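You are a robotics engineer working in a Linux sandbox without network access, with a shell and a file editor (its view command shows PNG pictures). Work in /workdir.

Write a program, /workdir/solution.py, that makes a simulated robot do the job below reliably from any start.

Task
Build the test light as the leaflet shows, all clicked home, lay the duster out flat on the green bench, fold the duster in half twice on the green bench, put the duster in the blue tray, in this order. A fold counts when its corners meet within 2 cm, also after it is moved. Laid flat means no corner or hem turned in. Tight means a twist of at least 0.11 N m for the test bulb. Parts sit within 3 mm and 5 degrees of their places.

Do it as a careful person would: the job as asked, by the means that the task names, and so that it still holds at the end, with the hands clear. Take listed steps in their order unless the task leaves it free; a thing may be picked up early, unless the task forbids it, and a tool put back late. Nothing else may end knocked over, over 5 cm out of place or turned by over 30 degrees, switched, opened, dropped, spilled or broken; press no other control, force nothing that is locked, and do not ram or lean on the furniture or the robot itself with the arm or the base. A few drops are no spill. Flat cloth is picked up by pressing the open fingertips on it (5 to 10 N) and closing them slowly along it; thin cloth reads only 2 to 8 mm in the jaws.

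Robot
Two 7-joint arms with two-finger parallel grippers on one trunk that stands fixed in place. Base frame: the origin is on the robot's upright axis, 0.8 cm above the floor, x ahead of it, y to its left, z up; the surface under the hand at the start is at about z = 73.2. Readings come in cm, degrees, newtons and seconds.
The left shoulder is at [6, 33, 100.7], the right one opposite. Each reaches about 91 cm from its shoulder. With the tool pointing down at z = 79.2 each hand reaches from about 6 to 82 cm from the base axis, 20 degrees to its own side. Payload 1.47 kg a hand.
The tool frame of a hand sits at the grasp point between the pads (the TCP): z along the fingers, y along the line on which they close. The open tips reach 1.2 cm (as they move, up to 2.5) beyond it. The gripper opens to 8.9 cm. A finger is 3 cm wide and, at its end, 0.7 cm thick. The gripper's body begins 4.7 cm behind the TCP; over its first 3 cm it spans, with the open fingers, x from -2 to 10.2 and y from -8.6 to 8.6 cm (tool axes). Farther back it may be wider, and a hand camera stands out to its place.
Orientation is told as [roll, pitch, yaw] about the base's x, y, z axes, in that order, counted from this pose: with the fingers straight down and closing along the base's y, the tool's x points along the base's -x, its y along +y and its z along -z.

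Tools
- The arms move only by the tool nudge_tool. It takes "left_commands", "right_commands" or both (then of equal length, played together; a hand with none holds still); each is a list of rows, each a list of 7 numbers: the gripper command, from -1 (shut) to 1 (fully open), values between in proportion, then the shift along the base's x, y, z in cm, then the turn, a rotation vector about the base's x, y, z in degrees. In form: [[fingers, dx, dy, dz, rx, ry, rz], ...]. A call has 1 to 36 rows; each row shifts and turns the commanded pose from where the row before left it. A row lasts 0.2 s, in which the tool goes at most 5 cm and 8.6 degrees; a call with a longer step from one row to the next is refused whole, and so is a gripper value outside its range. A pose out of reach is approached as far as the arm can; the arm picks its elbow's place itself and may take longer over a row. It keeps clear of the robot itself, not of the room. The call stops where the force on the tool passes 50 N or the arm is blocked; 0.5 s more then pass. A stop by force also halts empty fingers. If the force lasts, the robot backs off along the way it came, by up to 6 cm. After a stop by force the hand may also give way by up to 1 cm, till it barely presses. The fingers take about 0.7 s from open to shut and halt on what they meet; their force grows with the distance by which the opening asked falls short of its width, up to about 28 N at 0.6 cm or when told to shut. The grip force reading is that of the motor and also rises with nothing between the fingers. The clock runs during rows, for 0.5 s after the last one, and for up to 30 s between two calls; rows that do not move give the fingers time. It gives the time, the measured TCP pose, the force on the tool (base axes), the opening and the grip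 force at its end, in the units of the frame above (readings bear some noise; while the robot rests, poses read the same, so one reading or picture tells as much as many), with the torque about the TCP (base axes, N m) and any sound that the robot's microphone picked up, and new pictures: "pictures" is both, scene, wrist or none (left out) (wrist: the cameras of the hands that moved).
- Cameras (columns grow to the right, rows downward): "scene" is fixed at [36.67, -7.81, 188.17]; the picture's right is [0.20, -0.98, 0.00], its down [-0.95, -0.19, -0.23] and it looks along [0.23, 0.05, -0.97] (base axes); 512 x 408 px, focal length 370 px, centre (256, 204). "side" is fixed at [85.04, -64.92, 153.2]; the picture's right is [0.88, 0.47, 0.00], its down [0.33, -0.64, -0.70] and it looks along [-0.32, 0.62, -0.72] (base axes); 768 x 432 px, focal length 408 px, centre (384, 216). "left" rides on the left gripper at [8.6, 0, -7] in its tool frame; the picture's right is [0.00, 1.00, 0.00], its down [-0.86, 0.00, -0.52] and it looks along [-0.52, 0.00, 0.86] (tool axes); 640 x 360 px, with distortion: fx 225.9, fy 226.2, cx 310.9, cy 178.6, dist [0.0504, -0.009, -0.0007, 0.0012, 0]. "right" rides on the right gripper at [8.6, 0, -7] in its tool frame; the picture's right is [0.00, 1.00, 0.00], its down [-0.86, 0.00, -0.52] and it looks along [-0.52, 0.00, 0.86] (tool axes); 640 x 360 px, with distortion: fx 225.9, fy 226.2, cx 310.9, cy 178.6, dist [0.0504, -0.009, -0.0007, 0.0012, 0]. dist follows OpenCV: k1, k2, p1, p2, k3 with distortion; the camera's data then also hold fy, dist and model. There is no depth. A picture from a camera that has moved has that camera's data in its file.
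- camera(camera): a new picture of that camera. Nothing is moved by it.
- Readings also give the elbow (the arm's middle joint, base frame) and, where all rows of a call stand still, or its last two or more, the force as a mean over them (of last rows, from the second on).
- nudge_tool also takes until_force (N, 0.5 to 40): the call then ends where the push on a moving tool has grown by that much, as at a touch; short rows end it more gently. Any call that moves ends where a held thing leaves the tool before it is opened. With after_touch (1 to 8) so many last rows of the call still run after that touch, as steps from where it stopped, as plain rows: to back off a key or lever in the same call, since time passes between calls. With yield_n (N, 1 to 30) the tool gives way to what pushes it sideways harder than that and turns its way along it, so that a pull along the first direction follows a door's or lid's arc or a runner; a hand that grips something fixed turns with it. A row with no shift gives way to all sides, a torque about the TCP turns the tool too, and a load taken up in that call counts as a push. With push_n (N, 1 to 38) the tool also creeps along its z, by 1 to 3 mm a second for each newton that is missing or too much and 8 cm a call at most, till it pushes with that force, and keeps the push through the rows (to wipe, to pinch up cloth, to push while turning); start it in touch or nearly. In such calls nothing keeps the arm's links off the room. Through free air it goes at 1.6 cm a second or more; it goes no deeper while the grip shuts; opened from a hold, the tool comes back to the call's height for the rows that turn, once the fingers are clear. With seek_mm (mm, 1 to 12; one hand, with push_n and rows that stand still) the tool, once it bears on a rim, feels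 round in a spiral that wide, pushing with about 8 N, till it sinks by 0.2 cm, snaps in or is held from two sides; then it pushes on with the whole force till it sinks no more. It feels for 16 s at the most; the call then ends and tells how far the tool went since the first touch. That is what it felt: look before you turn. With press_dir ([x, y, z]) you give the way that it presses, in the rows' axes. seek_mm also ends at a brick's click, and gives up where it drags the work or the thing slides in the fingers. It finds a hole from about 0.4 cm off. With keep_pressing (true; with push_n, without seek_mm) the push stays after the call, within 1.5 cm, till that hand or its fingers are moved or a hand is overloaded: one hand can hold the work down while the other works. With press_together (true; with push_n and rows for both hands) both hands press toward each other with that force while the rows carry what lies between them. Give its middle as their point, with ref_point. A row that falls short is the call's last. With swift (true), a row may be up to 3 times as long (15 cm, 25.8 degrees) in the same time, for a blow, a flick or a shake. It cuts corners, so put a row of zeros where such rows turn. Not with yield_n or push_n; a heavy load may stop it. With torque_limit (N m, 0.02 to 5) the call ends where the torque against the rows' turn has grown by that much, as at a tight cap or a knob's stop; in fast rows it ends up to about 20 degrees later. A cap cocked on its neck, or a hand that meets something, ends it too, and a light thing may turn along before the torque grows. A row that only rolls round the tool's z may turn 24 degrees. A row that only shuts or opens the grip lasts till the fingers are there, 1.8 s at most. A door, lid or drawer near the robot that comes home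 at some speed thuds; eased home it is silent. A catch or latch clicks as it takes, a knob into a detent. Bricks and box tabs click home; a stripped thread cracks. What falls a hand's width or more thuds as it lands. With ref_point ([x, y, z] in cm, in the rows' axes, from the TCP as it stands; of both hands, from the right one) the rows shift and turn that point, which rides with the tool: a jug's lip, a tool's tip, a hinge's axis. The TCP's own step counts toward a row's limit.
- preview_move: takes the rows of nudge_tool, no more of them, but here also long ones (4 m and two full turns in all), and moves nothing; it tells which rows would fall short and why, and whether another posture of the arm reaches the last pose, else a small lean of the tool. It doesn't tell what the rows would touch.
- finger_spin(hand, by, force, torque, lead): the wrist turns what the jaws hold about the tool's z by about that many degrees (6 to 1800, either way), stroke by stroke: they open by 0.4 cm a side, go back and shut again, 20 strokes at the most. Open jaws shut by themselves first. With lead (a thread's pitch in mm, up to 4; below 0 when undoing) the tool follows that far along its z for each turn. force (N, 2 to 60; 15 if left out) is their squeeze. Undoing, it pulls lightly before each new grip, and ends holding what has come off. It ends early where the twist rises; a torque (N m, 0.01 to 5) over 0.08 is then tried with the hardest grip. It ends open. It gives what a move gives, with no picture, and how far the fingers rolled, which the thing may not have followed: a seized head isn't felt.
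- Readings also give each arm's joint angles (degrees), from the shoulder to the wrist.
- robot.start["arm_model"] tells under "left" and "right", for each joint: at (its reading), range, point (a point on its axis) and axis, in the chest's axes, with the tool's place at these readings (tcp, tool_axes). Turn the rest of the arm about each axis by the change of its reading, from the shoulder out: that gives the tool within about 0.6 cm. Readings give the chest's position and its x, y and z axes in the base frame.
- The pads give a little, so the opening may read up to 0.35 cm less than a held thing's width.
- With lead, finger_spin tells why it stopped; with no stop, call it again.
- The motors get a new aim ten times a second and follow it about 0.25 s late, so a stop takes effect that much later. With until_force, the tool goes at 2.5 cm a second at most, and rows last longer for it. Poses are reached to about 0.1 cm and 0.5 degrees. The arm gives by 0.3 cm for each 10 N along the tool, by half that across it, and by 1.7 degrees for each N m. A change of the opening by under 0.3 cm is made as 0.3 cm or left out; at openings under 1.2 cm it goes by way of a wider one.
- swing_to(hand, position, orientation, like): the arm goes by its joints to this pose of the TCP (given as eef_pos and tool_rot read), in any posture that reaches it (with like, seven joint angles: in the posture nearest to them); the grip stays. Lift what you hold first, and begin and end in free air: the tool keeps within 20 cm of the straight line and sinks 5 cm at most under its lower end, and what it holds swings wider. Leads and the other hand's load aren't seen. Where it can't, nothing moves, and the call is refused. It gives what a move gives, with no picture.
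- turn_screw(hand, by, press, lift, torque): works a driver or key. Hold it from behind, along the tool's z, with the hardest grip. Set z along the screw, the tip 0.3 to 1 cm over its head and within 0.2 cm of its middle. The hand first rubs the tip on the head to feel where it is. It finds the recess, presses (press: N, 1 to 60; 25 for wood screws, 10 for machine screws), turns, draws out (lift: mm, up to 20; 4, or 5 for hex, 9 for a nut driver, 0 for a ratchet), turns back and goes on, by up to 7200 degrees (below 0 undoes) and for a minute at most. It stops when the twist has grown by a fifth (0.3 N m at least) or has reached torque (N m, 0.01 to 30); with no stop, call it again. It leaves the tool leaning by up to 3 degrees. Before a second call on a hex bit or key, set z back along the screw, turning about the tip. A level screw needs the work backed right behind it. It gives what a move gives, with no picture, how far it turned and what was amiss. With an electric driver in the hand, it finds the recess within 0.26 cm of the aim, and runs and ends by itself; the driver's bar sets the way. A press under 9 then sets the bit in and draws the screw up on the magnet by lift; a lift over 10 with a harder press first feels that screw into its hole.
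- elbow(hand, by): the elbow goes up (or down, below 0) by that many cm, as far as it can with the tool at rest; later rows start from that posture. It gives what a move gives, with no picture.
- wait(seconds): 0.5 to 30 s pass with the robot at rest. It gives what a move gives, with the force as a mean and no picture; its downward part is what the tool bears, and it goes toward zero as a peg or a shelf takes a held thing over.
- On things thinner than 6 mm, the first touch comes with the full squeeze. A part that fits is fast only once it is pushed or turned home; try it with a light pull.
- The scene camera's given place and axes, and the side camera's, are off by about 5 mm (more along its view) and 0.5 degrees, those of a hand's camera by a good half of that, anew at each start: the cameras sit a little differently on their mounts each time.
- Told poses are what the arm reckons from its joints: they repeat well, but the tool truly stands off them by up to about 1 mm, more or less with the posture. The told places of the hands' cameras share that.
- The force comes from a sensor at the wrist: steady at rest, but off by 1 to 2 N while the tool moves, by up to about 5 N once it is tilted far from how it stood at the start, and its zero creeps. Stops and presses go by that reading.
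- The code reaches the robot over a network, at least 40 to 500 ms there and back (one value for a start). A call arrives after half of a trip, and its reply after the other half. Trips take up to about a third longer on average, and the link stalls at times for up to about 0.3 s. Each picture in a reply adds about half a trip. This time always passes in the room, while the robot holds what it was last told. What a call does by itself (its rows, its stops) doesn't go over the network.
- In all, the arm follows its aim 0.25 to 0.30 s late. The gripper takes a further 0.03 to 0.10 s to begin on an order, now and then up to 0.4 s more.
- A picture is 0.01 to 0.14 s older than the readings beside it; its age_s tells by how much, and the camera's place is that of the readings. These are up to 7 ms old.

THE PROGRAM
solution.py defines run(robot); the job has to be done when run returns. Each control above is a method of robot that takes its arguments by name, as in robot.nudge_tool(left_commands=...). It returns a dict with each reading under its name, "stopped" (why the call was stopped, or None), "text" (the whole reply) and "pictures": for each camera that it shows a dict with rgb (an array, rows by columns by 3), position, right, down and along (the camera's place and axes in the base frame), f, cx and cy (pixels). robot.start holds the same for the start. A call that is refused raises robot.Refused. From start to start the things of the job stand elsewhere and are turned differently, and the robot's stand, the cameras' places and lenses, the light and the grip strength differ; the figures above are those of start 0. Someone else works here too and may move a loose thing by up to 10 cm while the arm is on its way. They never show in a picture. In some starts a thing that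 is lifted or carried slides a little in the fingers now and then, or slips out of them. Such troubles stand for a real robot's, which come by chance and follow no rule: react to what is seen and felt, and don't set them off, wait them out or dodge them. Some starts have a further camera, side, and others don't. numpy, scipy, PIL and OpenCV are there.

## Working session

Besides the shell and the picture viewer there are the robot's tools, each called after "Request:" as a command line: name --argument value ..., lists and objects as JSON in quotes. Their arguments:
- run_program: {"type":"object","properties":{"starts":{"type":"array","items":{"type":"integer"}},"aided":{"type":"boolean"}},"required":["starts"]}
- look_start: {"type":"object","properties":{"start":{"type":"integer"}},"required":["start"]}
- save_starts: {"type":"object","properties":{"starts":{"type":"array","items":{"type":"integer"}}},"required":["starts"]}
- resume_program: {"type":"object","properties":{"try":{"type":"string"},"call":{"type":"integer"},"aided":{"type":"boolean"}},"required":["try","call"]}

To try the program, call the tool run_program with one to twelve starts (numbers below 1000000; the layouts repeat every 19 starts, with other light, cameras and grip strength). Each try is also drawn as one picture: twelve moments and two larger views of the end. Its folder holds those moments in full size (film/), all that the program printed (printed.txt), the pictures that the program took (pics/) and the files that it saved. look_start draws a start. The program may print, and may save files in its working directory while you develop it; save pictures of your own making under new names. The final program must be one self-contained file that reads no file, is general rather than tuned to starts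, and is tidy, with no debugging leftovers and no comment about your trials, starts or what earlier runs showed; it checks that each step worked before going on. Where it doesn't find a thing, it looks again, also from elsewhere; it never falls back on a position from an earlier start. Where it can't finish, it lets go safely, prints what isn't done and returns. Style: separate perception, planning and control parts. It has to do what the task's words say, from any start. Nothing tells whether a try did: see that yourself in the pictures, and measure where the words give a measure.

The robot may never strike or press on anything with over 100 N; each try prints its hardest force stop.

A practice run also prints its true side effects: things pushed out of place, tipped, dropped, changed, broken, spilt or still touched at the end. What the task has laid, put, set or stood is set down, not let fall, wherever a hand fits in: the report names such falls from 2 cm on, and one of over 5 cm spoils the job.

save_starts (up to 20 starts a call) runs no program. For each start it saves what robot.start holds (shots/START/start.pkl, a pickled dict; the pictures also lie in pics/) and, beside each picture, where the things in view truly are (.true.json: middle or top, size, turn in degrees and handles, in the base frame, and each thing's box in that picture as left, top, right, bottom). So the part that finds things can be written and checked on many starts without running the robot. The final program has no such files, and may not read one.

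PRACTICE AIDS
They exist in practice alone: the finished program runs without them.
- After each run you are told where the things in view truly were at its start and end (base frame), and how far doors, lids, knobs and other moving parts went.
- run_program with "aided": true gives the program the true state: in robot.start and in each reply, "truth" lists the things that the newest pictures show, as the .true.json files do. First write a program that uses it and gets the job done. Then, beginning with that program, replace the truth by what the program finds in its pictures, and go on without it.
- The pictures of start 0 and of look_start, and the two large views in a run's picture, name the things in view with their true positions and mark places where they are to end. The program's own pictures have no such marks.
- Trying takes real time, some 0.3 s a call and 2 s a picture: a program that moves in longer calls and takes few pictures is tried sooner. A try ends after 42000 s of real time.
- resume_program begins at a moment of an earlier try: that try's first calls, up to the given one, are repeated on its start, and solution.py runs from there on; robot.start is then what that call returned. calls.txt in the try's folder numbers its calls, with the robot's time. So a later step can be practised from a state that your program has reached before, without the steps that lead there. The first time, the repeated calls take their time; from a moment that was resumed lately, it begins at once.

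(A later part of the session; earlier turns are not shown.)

View /workdir/view/a.png

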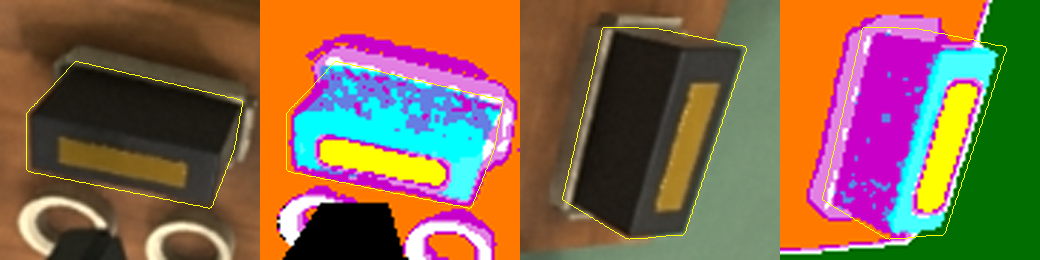

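```bash
cd /workdir && cat > /tmp/a.py <<'E'
import sys; sys.path.insert(0,'dev'); from pv import *
ims=[];lab=[]
def shades(v):
    red, green, blue = np.moveaxis(np.log(cv2.GaussianBlur(v.rgb.astype(np.float32), (0, 0), 0.7) + 6), -1, 0)
    sh = np.stack([red - green, blue - green, green])
    bench = np.all(np.abs(sh[:2] + 0.24) < 0.22, 0) & (sh[0] + sh[1] < -0.25) & (green > 3.6)
    return sh-np.median(sh[:, bench], 1)[:,None,None]
for s,ids in ((2,(66,67,68)),(1,(57,58,59)),(17,(52,53))):
  for i in ids:
    v=loadv(glob.glob(f'runs/063_start{s}/v/{i:03d}*')[0]); pose=true_pose(FUSE,v.d['truth'],v.d['frame']) if s!=17 else raised(FUSE.seat,.1); P=FUSE.at(pose)
    ims+=[outline(v,P,size=160)];lab+=[outline(v,P,size=160,im=labels(v))]
    m=v.outside(P,0)<.01; m=cv2.erode(m.astype(np.uint8),np.ones((5,5)))>0; m&=v.colours['yellow']==0; S=shades(v)[:,m]
    print(s,i,np.percentile(S[0],[10,50,90]),np.percentile(S[1],[10,50,90]),np.percentile(S[2],[10,50,90]))
cv2.imwrite('view/a.png',np.vstack([np.hstack(ims),np.hstack(lab)]))
E
python /tmp/a.py
```

```text
2 66 [0.02 0.06 0.26] [-0.    0.08  0.16] [-1.23 -1.12 -0.68]
2 67 [0.01 0.06 0.27] [-0.05  0.05  0.14] [-1.54 -0.88 -0.73]
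2 68 [-0.01  0.05  0.25] [-0.06  0.    0.13] [-1.7  -1.46 -0.46]
1 57 [0.09 0.19 0.32] [-0.11  0.14  0.17] [-1.24 -0.84 -0.71]
1 58 [0.01 0.06 0.28] [-0.08 -0.    0.14] [-1.49 -1.33 -0.2 ]
1 59 [0.02 0.1  0.25] [-0.06  0.06  0.14] [-1.13 -1.01 -0.72]
17 52 [0.18 0.25 0.29] [-0.12  0.01  0.14] [-1.61 -1.4  -0.78]
17 53 [0.19 0.29 0.33] [-0.08  0.01  0.12] [-1.56 -1.44 -0.72]
```

View /workdir/view/a.png

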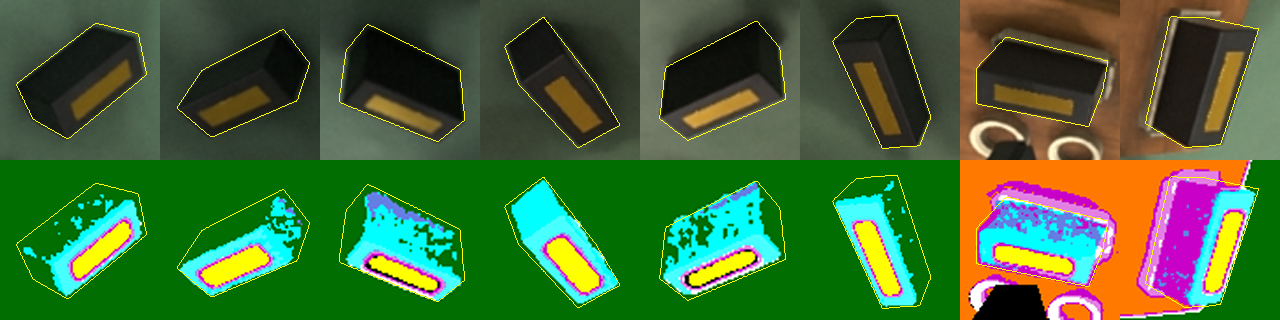

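```bash
cd /workdir && cat > /tmp/fv.py <<'E'
import sys; sys.path.insert(0,'dev'); from pv import *
def shades(v):
    red, green, blue = np.moveaxis(np.log(cv2.GaussianBlur(v.rgb.astype(np.float32), (0, 0), 0.7) + 6), -1, 0)
    sh = np.stack([red - green, blue - green, green])
    bench = np.all(np.abs(sh[:2] + 0.24) < 0.22, 0) & (sh[0] + sh[1] < -0.25) & (green > 3.6)
    return sh-np.median(sh[:, bench], 1)[:,None,None]
def fuse_views():
    out=[]
    for s,ids in ((2,(66,67,68,69)),(1,(57,58,59,60)),(17,(52,53))):
        V=[loadv(glob.glob(f'runs/063_start{s}/v/{i:03d}*')[0]) for i in ids]
        out.append((f'u{s}',V,true_pose(FUSE,V[0].d['truth'],V[0].d['frame']) if s!=17 else raised(FUSE.seat,.1)))
    for d in sorted(glob.glob('runs/059_start*')):
        s=int(d.split('start')[-1])
        try: V,F=calibrated(s); out.append((str(s),[V[i] for i in IDX[FUSE]],true_pose(FUSE,V[12].d['truth'],F)))
        except Exception as e: print(s,e)
    return out
E
cat > /tmp/a.py <<'E'
import sys; sys.path.insert(0,'/tmp'); from fv import *
ims=[]
for n,V,pose in fuse_views():
  for v in V[:3]:
    P=FUSE.at(pose); S=shades(v); L=S[2].astype(np.float32)
    small=cv2.resize(np.clip((L+3)*50,0,255).astype(np.uint8),None,fx=.25,fy=.25,interpolation=cv2.INTER_AREA)
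    bg=cv2.resize(cv2.medianBlur(small,31),L.shape[::-1]).astype(np.float32)/50-3
    D=bg-L; im=np.zeros(v.rgb.shape,np.uint8); im[D>.3]=(90,0,0); im[D>.45]=(0,150,0); im[D>.6]=(0,200,200); im[D>.8]=(255,255,255)
    ims.append(outline(v,P,size=105,im=im))
cv2.imwrite('view/a.png',mont(ims,12))
E
python /tmp/a.py
```

```text
12 list index out of range
7 list index out of range
8 list index out of range
```

View /workdir/view/a.png

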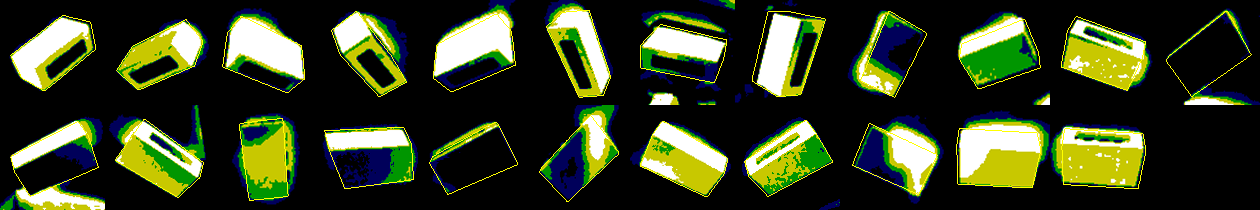

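```bash
cd /workdir && cat > /tmp/b.py <<'E'
import sys; sys.path.insert(0,'/tmp'); from fv import *
for n,V,pose in fuse_views():
    f=Finder(FUSE,V[:2],RIM_PIECES); p,m=f.fit(FUSE.middle(pose)+[.3,.3,0])
    print(n,'q%.2f'%f.quality(p),'m%.2f'%m,FUSE.middle(p)-FUSE.middle(pose),'t%.0f'%tilt_of(p),'axis%.3f'%(p[:3,2]@pose[:3,2]),'yaw%.1f'%((bearing(p[:3,0])-bearing(pose[:3,0])+90)%180-90))
E
python /tmp/b.py; python - <<'E'
import sys; sys.path.insert(0,'/workdir/dev'); from ed import *
sub('20','''        masks["pale"] = masks["pale"] * np.where(masks["black"], 0.4, 1)
''','''        masks["pale"] = masks["pale"] * np.where(masks["black"], 0.4, 1)
        mirroring = (warmth < 0.36) & (light < surroundings(light) - 0.8)
        masks["black"] = fill_marks(masks["black"] | mirroring, masks["yellow"])
''')
sub('20','''def cut_out(''','''def surroundings(light):
    """The usual brightness round each pixel."""
    small = cv2.resize(np.clip(50 * (light + 3), 0, 255).astype(np.uint8), None, fx=0.25, fy=0.25, interpolation=cv2.INTER_AREA)
    return cv2.resize(cv2.medianBlur(small, 31), light.shape[::-1]) / 50 - 3


def fill_marks(mask, marks):
    """The mask with those of its holes filled that hold a mark."""
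    holes, _ = ndimage.label(ndimage.binary_fill_holes(ndimage.binary_closing(mask, iterations=2)) & ~mask)
    return mask | (holes > 0) & np.isin(holes, holes[marks])


def cut_out(''')
E
./build.sh; echo; python /tmp/b.py
```

```text
12 list index out of range
7 list index out of range
8 list index out of range
u2 q0.37 m0.12 [ 0.21 -0.13  0.  ] t0 axis1.000 yaw6.2
u1 q0.62 m0.12 [0.   0.06 0.  ] t0 axis1.000 yaw-1.7
u17 q0.54 m0.03 [-0.11 -0.02 -0.1 ] t0 axis1.000 yaw-4.4
1 q0.87 m0.12 [0.15 0.05 0.  ] t90 axis1.000 yaw-0.3
16 q0.89 m0.12 [-0.03  0.    0.  ] t90 axis1.000 yaw0.8
17 q0.95 m0.10 [ 0.11 -0.1   0.  ] t90 axis1.000 yaw-0.2
3 q0.90 m0.10 [0.02 0.03 0.  ] t90 axis1.000 yaw0.2
4 q0.91 m0.08 [ 0.08 -0.04  0.  ] t90 axis1.000 yaw-0.5

12 list index out of range
7 list index out of range
8 list index out of range
u2 q0.81 m0.12 [ 0.06 -0.03  0.  ] t0 axis1.000 yaw3.1
u1 q0.83 m0.12 [0.01 0.1  0.  ] t0 axis1.000 yaw-1.2
u17 q0.70 m0.02 [-0.12 -0.02 -0.1 ] t0 axis1.000 yaw-4.8
1 q0.93 m0.12 [0.19 0.05 0.  ] t90 axis1.000 yaw-0.7
16 q0.88 m0.12 [-0.04  0.04  0.  ] t90 axis1.000 yaw1.6
17 q0.96 m0.10 [ 0.11 -0.11  0.  ] t90 axis1.000 yaw-0.1
3 q0.91 m0.10 [0.06 0.01 0.  ] t90 axis1.000 yaw-0.4
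4 q0.87 m0.09 [0.08 0.07 0.  ] t90 axis0.999 yaw2.7
```

```bash
cd /workdir && cat dev/fake.py fk.sh; awk '/STATE bridge/{f=1} f' runs/063_start1/log.txt | grep -v "heard\|bear #" | cut -c1-170 | sed -n 10,45p
```

```text
import sys; sys.path.insert(0,'dev'); from pv import *
class Fake:
    class Refused(Exception): pass
    def __init__(s,k):
        s.start=pickle.load(open(f'shots/{k}/start.pkl','rb')); s.r=dict(s.start,stopped=None,text=''); s.arm={h:Arm(s.start,h) for h in('left','right')}
    def setq(s,h,q):
        T=s.arm[h].chain(q[None])[0][0]; s.r=dict(s.r); s.r[h+'_joint angles']=q; s.r[h+'_eef_pos']=T[:3,3]; s.r[h+'_tool_rot']=Rotation.from_matrix(T[:3,:3]@TOOL_DOWN).as_euler('xyz',degrees=True)
    def nudge_tool(s,**k):
        for h in s.arm:
            if h+'_commands' in k:
                q=np.array(s.r[h+'_joint angles']); T=s.arm[h].chain(q[None])[0][0]
                for r in k[h+'_commands']:
                    assert length(r[1:4])<=5 and length(r[4:])<=8.6,r
                    T=pose_of(T[:3,3]+r[1:4],turn(r[4:])@T[:3,:3]); Q,ok=s.arm[h].refine(q[None],T[None],8); q=Q[0]
                    if not ok[0]: print('    !! row infeasible',h,q.round(0))
                s.setq(h,q); s.r[h+'_gripper_width']=(r[0]+1)*4.44
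        return s.r
    def swing_to(s,hand,position,orientation,like):
        T=pose_of(position,Rotation.from_euler('xyz',orientation,degrees=True).as_matrix()@TOOL_DOWN); s.setq(hand,s.arm[hand].refine(np.array([like]),T[None],8)[0][0]); return s.r
    def wait(s,seconds): return s.r
def world(k):
    R=Fake(k); L=Link(R); C=Workcell(L); T=shot_truth(k); F=true_frame(T)
    for h in C.hands: h.frame=F; h.is_calibrated=True; h.view=lambda:None
    S=C.scene=Scene.__new__(Scene); S.low=np.array([-22,-60.]); S.high=np.array([47,68.]); S.fitted=[]
    S.poses={p:true_pose(p,T,F) for p in KIT if TN[p] in T}
    c=apply(inverse(F),T['duster']['corners']); c=c.mean(0)+(c-c.mean(0))*.9; c=np.r_[at_height(c,0),at_height(c.mean(0)+(c-c.mean(0))*.6,6)]
    S.clutter=skin([np.r_[box((-20,-40,0),(11,-18.5,3.8)),box((-14,-40,0),(5,-24.5,6.6))],box((-13,45,0),(7,65,7)),slab(4.4,4.4,0,4)+[12.3,5.3,0],c,np.r_[box((24,-20,0),(34,26,7)),box((31,-20,7),(34,26,27))]],.9)
    if BULB in S.poses and tilt_of(S.poses[BULB])>40:
        tr=S.space([BULB]).tree; m=BULB.middle(S.poses[BULB]); S.poses[BULB]=max((BULB.resting(m,y,80) for y in range(0,360,5)),key=lambda P:min(np.sort(tr.query(apply(P,BULB.skin))[0])[:20].mean(),1)+np.random.rand()*.02)
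    if k in (1,3,4,8,16,17): S.update(calibrated(k)[0][:7],(-30,-26),(24,32))
    return C,T,F
def walk(C,tag):
    B=Builder(C); S=C.scene; out=[]; t0=time.time()
    for h in (C.right,C.left): C.park(h)
    h=C.use(B.main); top=BOARD[1::2]; o=h.outward((0,0))
    for distance, roll, side, slant in ((29,-40,0,0),(28, 40, 180, 0.35), (17, 110, 90, 0.5), (17, 55, 180, 0.5), (17, 0, 0, 0),(17, -55, -90, 0.5), (17, -110, 180, 0.5)): C.look(h, top, distance, at_height(heading(o + side) * slant, 1), roll)
    for x,y in((-11,-9),(-11,15),(12,15),(12,-9)): C.look(h,slab(20, 30, 0, 1) + (x, y, 0),27)
    for p in KIT:
        if p not in S.poses: S.poses[p]=p.seat; continue
        s=p.name.split()[-1][:4]+':'
        for i in range(6):
            m=p.middle(S.poses[p])
            for h in (B.hand,C.other(B.hand)):
                t=time.time(); tr=TransferPlanner(S,h,p).plan(B.main); t=time.time()-t
                if tr: break
                s+='none(%.0fs) '%t
            if not tr:
                d=plan_drag(S,B.hand,p)
                if d is None: s+='STUCK%s '%m.round(1); break
                s+='drag '; S.poses[p]=shifted(S.poses[p],(d[1]-d[0])[:3,3]*.6); continue
            B.hand=C.use(h)
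            for d in (UP,at_height(S.poses[p][:3,2],1),at_height(-S.poses[p][:3,2],1)): C.look(h,slab(*[p.size.max() + 1] * 2, -1, 1) + m,12.5+p.size.max()*.7,d)
            pick,place=tr.start@tr.grip,tr.goal@tr.grip; h.travel(S.space(),raised(pick,3.5),tr.opening); h.move(pick); h.fingers(tr.width); h.move(raised(pick,3.5))
            h.travel(S.space([p]),raised(place,p.seat_depth*tr.into_seat+1.5),load=apply(inverse(tr.grip),p.skin[::4])); h.move(place); h.fingers(tr.width+.9); h.move(raised(place,3.5)); S.poses[p]=tr.goal
            s+='%s%d>%d%s%s '%(h.side[0],180-tilt_of(pick)+.5,180-tilt_of(place)+.5,'' if tr.into_seat else '@%d,%d'%tuple(tr.goal[:2,3]),'(%.0fs)'%t if t>2 else '')
            if tr.into_seat: break
        h=B.hand=C.use(B.main); S.poses[p]=TIGHT_BULB if p is BULB else p.seat
        if p is BULB:
            st=plan_stroke(S.space([p]),h,np.array([0,5.2,10.3])); s+='st%d/%d '%(len(st)*8,180-tilt_of(st[0])); h.travel(S.space(),globe_grip(np.array([0,5.2,10.5]),st[-1]),8)
        if p is not RING:
            P=plan_press(S.space([p],False),h,apply(S.poses[p],UP*p.size[2]),0); h.travel(S.space(),raised(P,2),0); h.move(P); h.move(raised(P,2.5))
            if tilt_of(P)<179: s+='p%d '%(180.5-tilt_of(P))
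        out.append(s)
    print(tag,'%.0fs'%(time.time()-t0),*out,flush=True)
_r=Space.route
def route(self,hand,goal,opening,load=None):
    try: return _r(self,hand,goal,opening,load)
    except Mishap:
        q=hand.arm.solve(hand.frame @ goal[None])[0][0]
        print(hand.aim[:3,3],hand.read('joint angles').round(0),goal[:3,3],q.round(0),np.array([w[0] for w in self.ways_up(hand, hand.aim, hand.read("joint angles"), hand.opening, load)]),np.array([w[0] for w in self.ways_up(hand, goal, q, opening, load)]),self.clearance([raised(goal,z) for z in range(0,8)],opening,load)); raise
Space.route=route
def shuffle(C,seed):
    rng=np.random.default_rng(seed); S=C.scene; S.poses={}
    for p in KIT:
        tr=S.space().tree
        while 1:
            xy=rng.uniform((-19,-21),(21,23)); P=p.resting(xy,rng.uniform(0,360),80 if p is BULB else 90 if p in KIT[4:] else 0); q=apply(P,p.skin)
            if support(q).max()==0 and min(tr.query(q+[0,0,z])[0].min() for z in(0,2,4,6))>.3 and min(length(xy-h.shoulder[:2]) for h in C.hands)<77: break
        S.poses[p]=P
if __name__=='__main__':
    import traceback
    for k in map(int,sys.argv[1:]):
        try:
            C=world(k%19)[0]
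            if k>18: shuffle(C,k)
            walk(C,k)
        except (Mishap,Failure) as e: print(k,repr(e),[(f.name,f.lineno) for f in traceback.extract_tb(e.__traceback__)][1:],flush=True)
#!/bin/bash
cd /workdir; export OMP_NUM_THREADS=1 OPENBLAS_NUM_THREADS=1; (python dev/fake.py $1 > /tmp/a.txt 2>&1 &  python dev/fake.py $2 > /tmp/b.txt 2>&1; wait); cat /tmp/a.txt /tmp/b.txt | sed 's/@[-0-9,]*//g; s/r0>0/./g; s/l0>0/,/g; s/[rl]61>29/S/g; s/[rl]57>33/S/g; s/st280.0//; s/  */ /g' | cut -c1-400 | head -50
2763  took #1383 1.37
2776  over #1388 v78 [-0.08  0.01  1.53] true [16.87 20.44  2.57] t180
2780  set True 1 [0.01 0.03 0.03] [-0.09  0.21  0.6 ]
2796 inspect #1401 v80 rminal True [17.02 20.49  1.1 ] t180 y-90 true [16.97 20.43  1.07] t180
2798  plan left 0>0 w1.4 o3.2 grip[ 0.    0.   -0.48] to [17.  20.5]
2811  took #1409 1.4
2819  over #1414 v82 [ 0.   -0.02  1.53] true [16.97 20.43  2.57] t180
2823  set True 1 [ 0.   -0.01  0.01] [-0.08  0.31  0.4 ]
2839 inspect #1427 v84 rminal True [17.02 20.44  1.1 ] t180 y-90 true [16.97 20.43  1.07] t180
2841  plan left 0>0 w1.4 o3.2 grip[ 0.    0.   -0.48] to [17.  20.5]
2855  took #1435 1.4
2864  over #1440 v86 [-0.03  0.01  1.51] true [16.97 20.43  2.57] t180
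2867  set True 1 [ 0.03  0.01 -0.02] [0.11 0.09 0.5 ]
2884 inspect #1453 v88 rminal True [17.1  20.48  1.1 ] t180 y-90 true [17.07 20.42  1.07] t180
2885  plan left 0>0 w1.4 o3.2 grip[ 0.    0.   -0.48] to [17.  20.5]
2900  took #1461 1.4
2909  over #1466 v90 [-0.01  0.01  1.48] true [16.97 20.43  2.47] t180
2912  set True 1 [ 0.   -0.02  0.04] [ 0.09 -0.11  0.6 ]
2929 inspect #1479 v92 rminal True [17.01 20.44  1.1 ] t180 y-90 true [16.97 20.43  1.07] t180
2931  plan left 0>0 w1.4 o3.2 grip[ 0.    0.   -0.48] to [17.  20.5]
2944  took #1487 1.4
2952  over #1492 v94 [-0.07  0.04  1.51] true [16.97 20.43  2.47] t180
2956  set True 1 [0.01 0.01 0.01] [0.41 0.17 0.  ]
2972 inspect #1505 v96 rminal True [17.03 20.48  1.1 ] t180 y-90 true [16.97 20.43  1.07] t180
2974  plan left 0>0 w1.4 o3.2 grip[ 0.    0.   -0.48] to [17.  20.5]
2987  took #1513 1.4
2995  over #1518 v98 [-0.01  0.04  1.49] true [16.97 20.43  2.57] t180
2999  set True 1 [0.01 0.04 0.01] [ 0.29 -0.12  0.3 ]
3016 inspect #1531 v100 rminal True [17.02 20.52  1.1 ] t180 y-90 true [16.97 20.43  1.07] t180
3018  plan left 0>0 w1.4 o3.2 grip[ 0.    0.   -0.48] to [17.  20.5]
3032  took #1539 1.4
3040  over #1544 v102 [ 0.01 -0.    1.54] true [17.07 20.42  2.57] t180
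3044  set True 1 [ 0.04  0.01 -0.04] [0.03 0.4  0.  ]
3060 inspect #1557 v104 rminal True [17.08 20.44  1.1 ] t180 y-90 true [17.07 20.42  1.07] t180
3062  plan left 0>0 w1.4 o3.2 grip[ 0.    0.   -0.48] to [17.  20.5]
3076  took #1565 1.4
```

```bash
cd /workdir && cat >> dev/fake.py <<'E'
def from_state(k,path):
    R=Fake(k); c=Workcell(Link(R)); d=pickle.load(open(path,'rb'))
    for h,x in zip(c.hands,d['hands']): h.frame,h.mount,h.told_mount,_,_=x; h.is_calibrated=True; h.view=lambda:None
    S=c.scene=Scene.__new__(Scene); S.low,S.high,S.clutter=d['low'],d['high'],d['clutter']; S.poses={KIT[i]:P for i,P in d['poses'].items()}; S.fitted=[KIT[i] for i in d['fitted']]; return c
E
cat > /tmp/a.py <<'E'
import sys; sys.path.insert(0,'dev'); from fake import *
C=from_state(1,'runs/063_start1/bridge.state'); S=C.scene; h=C.left; C.park(h); p=PROBE
S.poses[p]=p.resting(np.array([21.48,-15.49]),78,90)
tr=TransferPlanner(S,h,p).plan(h); pick,place=tr.start@tr.grip,tr.goal@tr.grip
h.travel(S.space(),raised(pick,3.5),tr.opening); h.move(pick); h.fingers(tr.width); h.move(raised(pick,3.5))
h.travel(S.space([p]),raised(place,p.seat_depth*tr.into_seat+1.5),load=apply(inverse(tr.grip),p.skin[::4]))
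E
python /tmp/a.py 2>&1 | grep -v "^  " | cut -c1-400; cat > /tmp/c.py <<'E'
import sys; sys.path.insert(0,'dev'); from pv import *
ims=[]
for s in sys.argv[1:]:
    d=pickle.load(open(f'runs/{s}.state','rb')); c=d['clutter']; im=np.zeros((350,600,3),np.uint8)
    for x,y,z in c[np.argsort(c[:,2])]: cv2.circle(im,(int((70-y)*5),int((40-x)*5)),3,cv2.applyColorMap(np.uint8([[min(z*25,255)]]),cv2.COLORMAP_JET)[0,0].tolist(),-1)
    cv2.rectangle(im,(int((70-9)*5),int((40-4.5)*5)),(int(79*5),int(44.5*5)),(255,255,255),1); ims.append(im)
cv2.imwrite('view/a.png',mont(ims,2))
E
python /tmp/c.py 063_start1/bridge 063_start2/switch
```

```text
[ 20.52 -15.29   6.44] [ 62.  56. -52. 112. -28. -27.  68.] [18.25 21.44  4.44] [ -33.   46.    7.   90.   52.   66. -131.] [12.56 16.56 21.56] [14.56 18.56 23.56] [1.52 1.73 1.77 1.83 1.73 1.77 1.83 1.73]
Traceback (most recent call last):
lib.Mishap: there is no clear way for the hand
```

View /workdir/view/a.png

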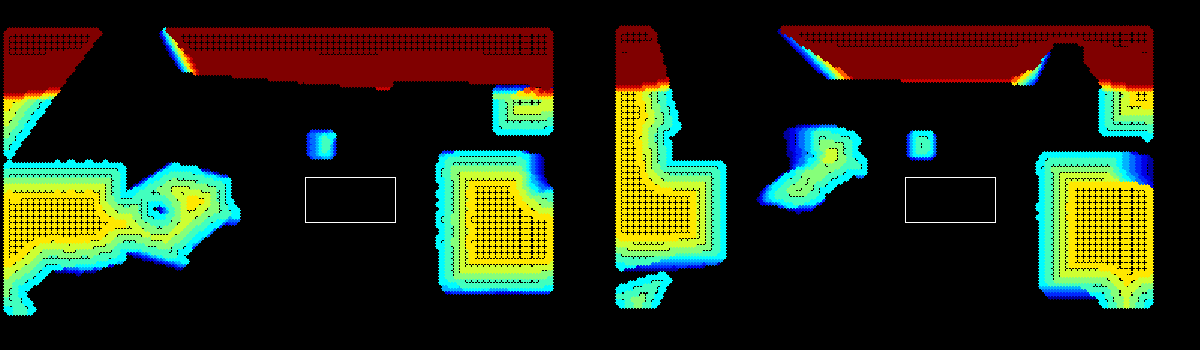

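```bash
cd /workdir && python - <<'E'
import sys; sys.path.insert(0,'/workdir/dev'); from ed import *
block('45','    def route(','    def parking(','''    def can_swing(self, hand, start, end, load):
        """Whether the way by the joints is clear between two stops, each a pose with its posture."""
        count = int(np.abs(start[1] - end[1]).max() / 7 + length((start[0] - end[0])[:3, 3]) / 3) + 2
        return self.passable(hand, np.linspace(start[1], end[1], count), hand.opening, 2, load)

    def detours(self, hand, goal):
        """Stops in the free air nearer to the shoulder, halfway round to the goal."""
        outwards = np.array([hand.outward(pose[:3, 3]) for pose in (hand.aim, goal)])
        roll = wrap([azimuth_and_lean(pose)[0] for pose in (hand.aim, goal)] - outwards).mean()
        poses = np.array([pose_of(at_height(hand.shoulder[:2] + heading(outward) * reach, 22), attitude(outward + roll))
                          for reach in (48, 40) for outward in (outwards.mean(), *outwards)])
        return [(pose, posture) for pose, posture, reached in zip(poses, *hand.arm.solve(hand.frame @ poses)) if reached]

    def route(self, hand, goal, opening, load=None):
        """The stops of the lowest clear way to the goal: straight up to the first, swings to the others, and down."""
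        ups = self.ways_up(hand, hand.aim, hand.read("joint angles"), hand.opening, load)
        downs = self.ways_up(hand, goal, hand.arm.solve(hand.frame @ goal[None])[0][0], opening, load)
        for stops in sorted(itertools.product(ups, downs), key=lambda stops: sum(pose[2, 3] for pose, _ in stops)):
            if self.can_swing(hand, *stops, load):
                return stops
        for detour in self.detours(hand, goal):
            up, down = (next((end for end in ends if self.can_swing(hand, end, detour, load)), None) for ends in (ups, downs))
            if up and down:
                return up, detour, down
        raise Mishap("there is no clear way for the hand")

''')
sub('45','ways.append((rise, top, postures[-1]))','ways.append((top, postures[-1]))')
sub('45','self.clearance([way[1]], opening, load)[0] > 2]','self.clearance(way[:1], opening, load)[0] > 2]')
block('60','        up, down, posture = space.route','    def rest(','''        stops = space.route(self, goal, opening or self.opening, load)
        if not np.allclose(stops[0][0], self.aim):
            self.move(stops[0][0], step=3)
        for pose, posture in stops[1:]:
            try:
                self.swing(pose, posture)
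            except Refusal:
                straight = self.arm.follow(self.read("joint angles"), self.frame @ np.array(self.way(self.aim, pose, 2)))
                if not space.passable(self, straight, self.opening, 2, load):
                    raise
                self.move(pose)
                if length((self.pose - pose)[:3, 3]) > 1:
                    raise
        if not np.allclose(pose, goal) or opening not in (None, self.asked):
            self.move(goal, opening=opening, step=2.5)

''')
sub('60','''    def camera_model(''','''    def let_go(self):
        """Sets down whatever the hand may hold, opens it a little and lifts it clear."""
        if self.asked == 0 and self.opening > 0.12:
            self.rest()
            self.touch(raised(self.pose, 3 - self.pose[2, 3]), 0, doubt=0, step=0.5)
            self.fingers(*[self.opening + 1.3] * 2)
        if self.pose[2, 3] < 13:
            self.move(raised(self.pose, 3), step=1)

    def camera_model(''')
block('50','    def __init__(self, scene, hand, part):','    def free_spots(','''    def __init__(self, scene, hand, part, pose):
        self.scene, self.hand, self.part, self.pose = scene, hand, part, pose
        self.space = scene.space(without=[part])

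    def progress(self, next_hand):
        """Straight into the seat if the part is upright; else stood up or, from upside down, laid down. Or None."""
        tilt, axis = tilt_of(self.pose), self.pose[:3, 2]
        transfer = self.search(lambda line: [axis], None) if tilt < 40 or self.part is BULB else None
        if transfer or tilt < 10:
            return transfer
        if tilt > 130:
            return self.search(lambda line: [np.cross(line, axis), np.cross(axis, line)], self.free_spots(next_hand))
        return self.search(lambda line: [axis], self.free_spots(next_hand))

    def relocations(self, next_hand):
        """Transfers that only move the part to another spot, or turn it round there."""
        for spot in self.free_spots(next_hand):
            transfer = self.search(lambda line: [UP], [spot])
            if transfer and np.abs(apply(transfer.goal, self.part.corners) - apply(self.pose, self.part.corners)).max() > 1:
                yield transfer

    def step(self, next_hand):
        """A transfer that is progress, or else one after which the next hand can make progress. Or None."""
        return self.progress(next_hand) or next(
            (transfer for transfer in self.relocations(next_hand)
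             if TransferPlanner(self.scene, next_hand, self.part, transfer.goal).progress(next_hand)), None)

''')
sub('50','''        room = self.space if spots is not None else self.scene.space([self.part, HOLDER, RING][:1 + 2 * (self.part in KIT[:3])], False)
''','''        stack = [HOLDER, RING, BULB]
        room = self.scene.space(stack if self.part in stack else [self.part], board=False) if spots is None else self.space
''')
sub('50','''                    attitudes.append(((rotation, width, upward, floor), (abs(pitch) + lean) / (12 if spots is None else 30) + 3 * abs(line[2])))
''','''                    cost = (abs(pitch) + lean) / (12 if spots is None else 30) + 3 * abs(line[2])
                    attitudes.append(((rotation, width, upward, floor), cost))
''')
sub('70','''    def find_bench(''','''    def rounds(self, count):
        """Counts the rounds of a step, as long as there is time for the job."""
        for number in range(count):
            if self.link.reading["clock"] > TIME_LIMIT:
                raise Failure("the job takes too long")
            yield number

    def find_bench(''')
sub('10','FULL_OPENING = 8.88\n','TIME_LIMIT = 2700  # Seconds on the robot\'s clock.\nFULL_OPENING = 8.88\n')
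sub('10','FIRM_TWIST = 0.22  # N m, twice what counts as tight.','TIGHT_TWIST = 0.11  # N m.')
block('75','    def fit(','    def locate(','''    def fit(self, part):
        """Works on the part until it is home. One that twice won't click is taken out of its seat and set in again."""
        just_seated, tries = False, 0
        for _ in self.cell.rounds(16):
            try:
                if not just_seated or part in (RING, BULB):
                    self.locate(part)
                just_seated = False
                if is_in_seat(part, self.scene.poses[part]) and tries < 2:
                    tries += 1
                    self.secure(part)
                    return
                if part is BULB and tries:
                    break
                just_seated, tries = self.advance(part), 0
            except Mishap as mishap:
                print(f"The {part.name}: {mishap}; looking again.")
                self.hand.let_go()
        raise Failure(f"the {part.name} can't be fitted")

''')
sub('75','''            views.append(self.cell.look(self.hand, around, 12.5 + part.size.max() * 0.7, direction))
''','''            try:
                views.append(self.cell.look(self.hand, around, 12.5 + part.size.max() * 0.7, direction))
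            except Mishap:
                continue
''')
sub('75','        return finder.quality(pose) > 0.55','        return bool(views) and finder.quality(pose) > 0.55')
block('75','    def advance(','    def drag(','''    def advance(self, part):
        """Brings the part one step nearer to its seat with whichever hand can, and tells whether it is in it now."""
        hand, plan = next(((hand, plan) for hand, plan in self.options(part) if plan is not None), (None, None))
        if plan is None:
            del self.scene.poses[part]
            raise Mishap("there is no way to take it")
        if hand is not self.hand:
            self.hand = self.cell.use(hand)
        elif isinstance(plan, Transfer):
            return self.carry(part, plan)
        else:
            self.drag(part, *plan)
        return False

    def options(self, part):
        """Hands, each with what it can do for the part or with None, the most useful first."""
        hands = self.hand, self.cell.other(self.hand)
        planners = [TransferPlanner(self.scene, hand, part, self.scene.poses[part]) for hand in hands]
        for next_hand, planner in itertools.product((self.main, self.cell.other(self.main)), planners):
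            yield planner.hand, planner.step(next_hand)
        for hand in hands:
            yield hand, plan_drag(self.scene, hand, part)
        for planner in planners:
            yield planner.hand, next(planner.relocations(self.main), None)

''')
block('75','    def carry(','    def take(','''    def carry(self, part, transfer):
        """Takes the part, sets it down and tells whether that was in its seat. If it won't go there, it is put back."""
        hand, space = self.hand, self.scene.space(without=[part])
        self.take(part, transfer)
        load = apply(inverse(transfer.grip), part.skin[::4])
        for goal, into_seat in ((transfer.goal, transfer.into_seat), (transfer.start, False)):
            place, depth = goal @ transfer.grip, part.seat_depth * into_seat
            hand.travel(space, raised(place, depth + 1.5), load=load)
            hand.rest()
            self.check_grip(transfer)
            if self.set_down(part, place, into_seat):
                self.check_grip(transfer)
                hand.fingers(hand.opening + 0.4, *[transfer.width + 0.9] * 2)
                self.scene.poses[part] = goal
                hand.move(raised(hand.pose, 3.5), step=1.5)
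                return into_seat
            hand.move(raised(hand.pose, 3), step=1.5)
        raise Mishap("it can't be set down")

''')
sub('75','''lifts it, and tells from which pose."""''','''and lifts it."""''')
sub('75','''        hand.move(raised(pick, 3.5), step=1.5)
        return transfer.start
''','''        hand.move(raised(pick, 3.5), step=1.5)
''')
sub('75','''        hand, enough = self.hand, 0.36 + 0.4 * (part.seat_depth > 1)
''','''        hand, enough = self.hand, {RING: 0.75, BULB: 1.1}.get(part, 0.36)
''')
block('75','    def secure(',None,'''    def secure(self, part):
        """Clicks or screws home a part that stands in its seat."""
        self.hand = self.cell.use(self.main)
        if part is BULB:
            self.screw_in()
        elif part is not RING:
            self.press_home(part)
        self.scene.poses[part] = TIGHT_BULB if part is BULB else part.seat
        self.scene.fitted.append(part)

    def press_home(self, part):
        """Sets the fingertips on the part's top and pushes until it clicks."""
        hand, heard, opening = self.hand, len(self.sounds), 1.4 * (part is HOLDER)
        press = plan_press(self.scene.space([part], board=False), hand, apply(part.seat, UP * part.size[2]), opening)
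        hand.travel(self.scene.space(), raised(press, 2), opening)
        hand.rest()
        if not -0.45 < hand.touch(press, 0.6, 0.3) < 0.55:
            raise Mishap("it doesn't stand in its seat")

        def clicked():
            return self.sounds[heard:][-1:] in (["snap"], ["click"])

        hand.bear(41, until=clicked)
        hand.bear(3)
        proud = (hand.pose - press)[2, 3]
        hand.move(raised(hand.pose, 2.5), step=1.5)
        if not clicked() and proud > -0.1:
            raise Mishap("it didn't click home")

    def screw_in(self):
        """Turns the bulb stroke by stroke until it resists a firm twist, and leaves the holder's catch shut."""
        hand = self.hand
        globe, lowest = apply(BULB.seat, UP * GLOBE_HEIGHT), TIGHT_BULB[2, 3] + GLOBE_HEIGHT
        globe[2] = np.clip(apply(self.scene.poses[BULB], UP * GLOBE_HEIGHT)[2], lowest, globe[2])
        stroke = plan_stroke(self.scene.space(without=[BULB]), hand, globe)
        middle, angle = stroke[len(stroke) // 2], 8 * (len(stroke) - 1)
        self.centre_bulb(globe, stroke)
        for _ in self.cell.rounds(1100 // angle + 4):
            self.grip_bulb(globe, stroke[0], 16)
            height = hand.pose[2, 3]
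            stop = hand.nudge(-UP * BULB_PITCH * angle / 360, -UP * angle, len(stroke) - 1, torque_limit=0.08)
            globe[2] = max(globe[2] - height + hand.pose[2, 3], lowest)
            self.release_bulb()
            self.latch_holder(middle)
            if "torque" in stop:
                is_tight = self.wring(globe, middle)
                if self.latch_holder(middle) and is_tight:
                    hand.move(raised(hand.pose, 4), step=1.5)
                    return
        raise Mishap("it doesn't get tight")

    def centre_bulb(self, globe, stroke):
        """Rights a bulb that leans in the holder by turning the loosely closed fingers round it."""
        hand, ends = self.hand, globe_grip(globe + 0.2 * UP, stroke[[-1, 0]])
        hand.travel(self.scene.space(), ends[0], 8)
        hand.fingers(7, 6, 5.4, 4.9, 4.9)
        hand.nudge(twist=UP * 8 * (len(stroke) - 1), count=len(stroke) - 1)

    def grip_bulb(self, globe, rotation, push, until=lambda: False):
        hand = self.hand
        hand.move(globe_grip(globe, rotation))
        hand.rest()
        hand.fingers(4.8, 0, 0)
        if abs(hand.opening - 2 * GLOBE_RADIUS) > 0.5:
            raise Mishap("it isn't in the fingers")
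        hand.bear(push, until)

    def release_bulb(self):
        self.hand.bear(0)
        self.hand.fingers(6, 6)

    def wring(self, globe, rotation):
        """Turns the bulb on in small steps, and tells whether it took clearly more twist than counts as tight."""
        self.grip_bulb(globe, rotation, 24)
        twists = []
        while len(twists) < 12 and max(twists, default=0) < 2 * TIGHT_TWIST:
            self.hand.nudge(twist=-UP * 2.5)
            twists.append(self.hand.twist)
        self.release_bulb()
        return twists[-1] >= 2 * TIGHT_TWIST or np.median(twists[-5:]) > 1.3 * TIGHT_TWIST

    def latch_holder(self, rotation):
        """Turning the bulb may spring the holder's catch. This shuts it, with the fingertips on the skirt ring."""

        def is_shut():
            return [sound for sound in self.sounds if sound in ("snap", "pop")][-1:] != ["pop"]

        for quarter in (0, 40, -40):
            if not is_shut():
                self.grip_bulb(apply(RING.seat, UP * (RING.size[2] + 1.8)), turn(UP * quarter) @ rotation, 41, is_shut)
                self.release_bulb()
        return is_shut()


''')
s=open('dev/trace.py').read()
s=s.replace("after(TransferPlanner,'plan'","after(TransferPlanner,'step'").replace("after(Builder,'feel_top',lambda b,x,p,h:log(' feel #%d %.2f'%(_N[0],x)))","after(Builder,'latch_holder',lambda b,x,r:log(' latch #%d'%_N[0],x))\nafter(Builder,'press_home',lambda b,x,p:log(' pressed #%d'%_N[0],np.array(ZS[-3:])-ZS[-4]))\nZS=[]\nafter(Hand,'touch',lambda h,x,p,*a,**k:ZS.extend([p[2,3],h.pose[2,3]]))\nafter(Hand,'bear',lambda h,x,*a,**k:ZS.append(h.pose[2,3]))\nTW=[]\nafter(Hand,'nudge',lambda h,x,*a,**k:TW.append(h.twist) if 'twist' in k else 'torque_limit' in k and log(' stroke #%d'%_N[0],x[:30]))")
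s=s.replace("log(' wring #%d %.2f'%(_N[0],x))","(log(' wring #%d'%_N[0],x,np.array(TW[-12:])),TW.clear())").replace("lambda h,x,f,**k:f>100","lambda h,x,f,*a,**k:f>100")
open('dev/trace.py','w').write(s)
s=open('dev/fake.py').read()
i=s.index("            for h in (B.hand,C.other(B.hand)):"); j=s.index("            B.hand=C.use(h)")
s=s[:i]+'''            t=time.time(); h,tr=next(((h,x) for h,x in B.options(p) if x is not None),(None,None)); t=time.time()-t
            if tr is None: s+='STUCK%s '%m.round(1); break
            if not isinstance(tr,Transfer): s+='drag '; S.poses[p]=shifted(S.poses[p],(tr[1]-tr[0])[:3,3]*.6); continue
'''+s[j:]
s=s.replace("w[0] for w in","w[0][2,3] for w in")
open('dev/fake.py','w').write(s)
E
./build.sh dev/trace.py dev/a1.py; time ./fk.sh "0 1 2 3 4 5 6 7 8 9" "10 11 12 13 14 15 16 17 18"
```

```text
0 21s hold:. ring:. bulb:r24>56 swit:r8>8 brid:. S . term:r8>8 S . neon:S . 
1 36s hold:, ring:l8>8 bulb:,(6s) l45>35 swit:l8>8 brid:, S , term:, S , neon:,(4s) S , 
2 29s hold:. ring:. bulb:r24>56 swit:r8>8(6s) brid:. S . term:. S . neon:r24>24 S . 
3 26s hold:r8>8 p8 ring:. bulb:r62>21(4s) st168/8 p8 swit:r8>8(4s) brid:S . term:r16>16 S . neon:. S . 
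4 21s hold:. ring:. bulb:r45>35 swit:r8>8 brid:S . term:r8>8(5s) S . neon:r52>38 . 
5 19s hold:. ring:. bulb:r24>56 swit:r8>8 brid:. S . term:r52>38 . neon:. S . 
6 22s hold:. ring:.(3s) bulb:r18>18 r24>56 swit:r8>8 brid:. S . term:r52>38 . neon:. S . 
7 28s hold:. ring:. bulb:r30>55(3s) swit:r8>8(4s) brid:. S . term:. S . neon:. S . 
8 32s hold:. ring:. bulb:r30>55(4s) swit:r33>57 r8>8 brid:r16>16 S . term:r8>8 S . neon:. S . 
9 24s hold:. ring:. bulb:r30>55 swit:r8>8 brid:r16>16 S . term:. S . neon:. S . 
10 30s hold:r8>8 ring:. bulb:r30>55(2s) swit:r8>8 brid:. S . term:. S . neon:.(6s) S . 
11 25s hold:. ring:. bulb:r24>56 swit:r24>24(2s) brid:. S . term:. S . neon:. S . 
12 27s hold:. ring:. bulb:r24>24 r24>56 swit:. brid:. S . term:. S . neon:. S . 
13 29s hold:, ring:, bulb:l33>47 swit:l8>8 brid:l33>33 l52>38 , term:,(3s) S , neon:l8>8(3s) S , 
14 25s hold:. ring:. bulb:r43>45(3s) swit:r8>8 brid:. S . term:. S . neon:. S . 
15 24s hold:. ring:. bulb:r37>54 swit:r8>8 brid:r24>24 S . term:r33>33 S . neon:r8>8(3s) S . 
16 34s hold:, ring:, bulb:l37>54(3s) swit:l8>8 brid:l8>8(4s) l52>38 , term:l24>24(2s) S , neon:l16>16(2s) S , 
17 19s hold:. ring:. bulb:. swit:r8>8 brid:S . term:S . neon:. S . 
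18 22s hold:. ring:. bulb:. r24>56 swit:r8>8 brid:S . term:. S . neon:. S . 
real	4m56.514s
user	9m5.844s
sys	0m0.373s
```

```bash
cd /workdir && python - <<'E'
import sys; sys.path.insert(0,'/workdir/dev'); from ed import *
sub('50','        if transfer or tilt < 10:','        if transfer or tilt < 10 or self.part is BULB:')
E
./build.sh dev/trace.py dev/a1.py
```

```text
(no output)
```

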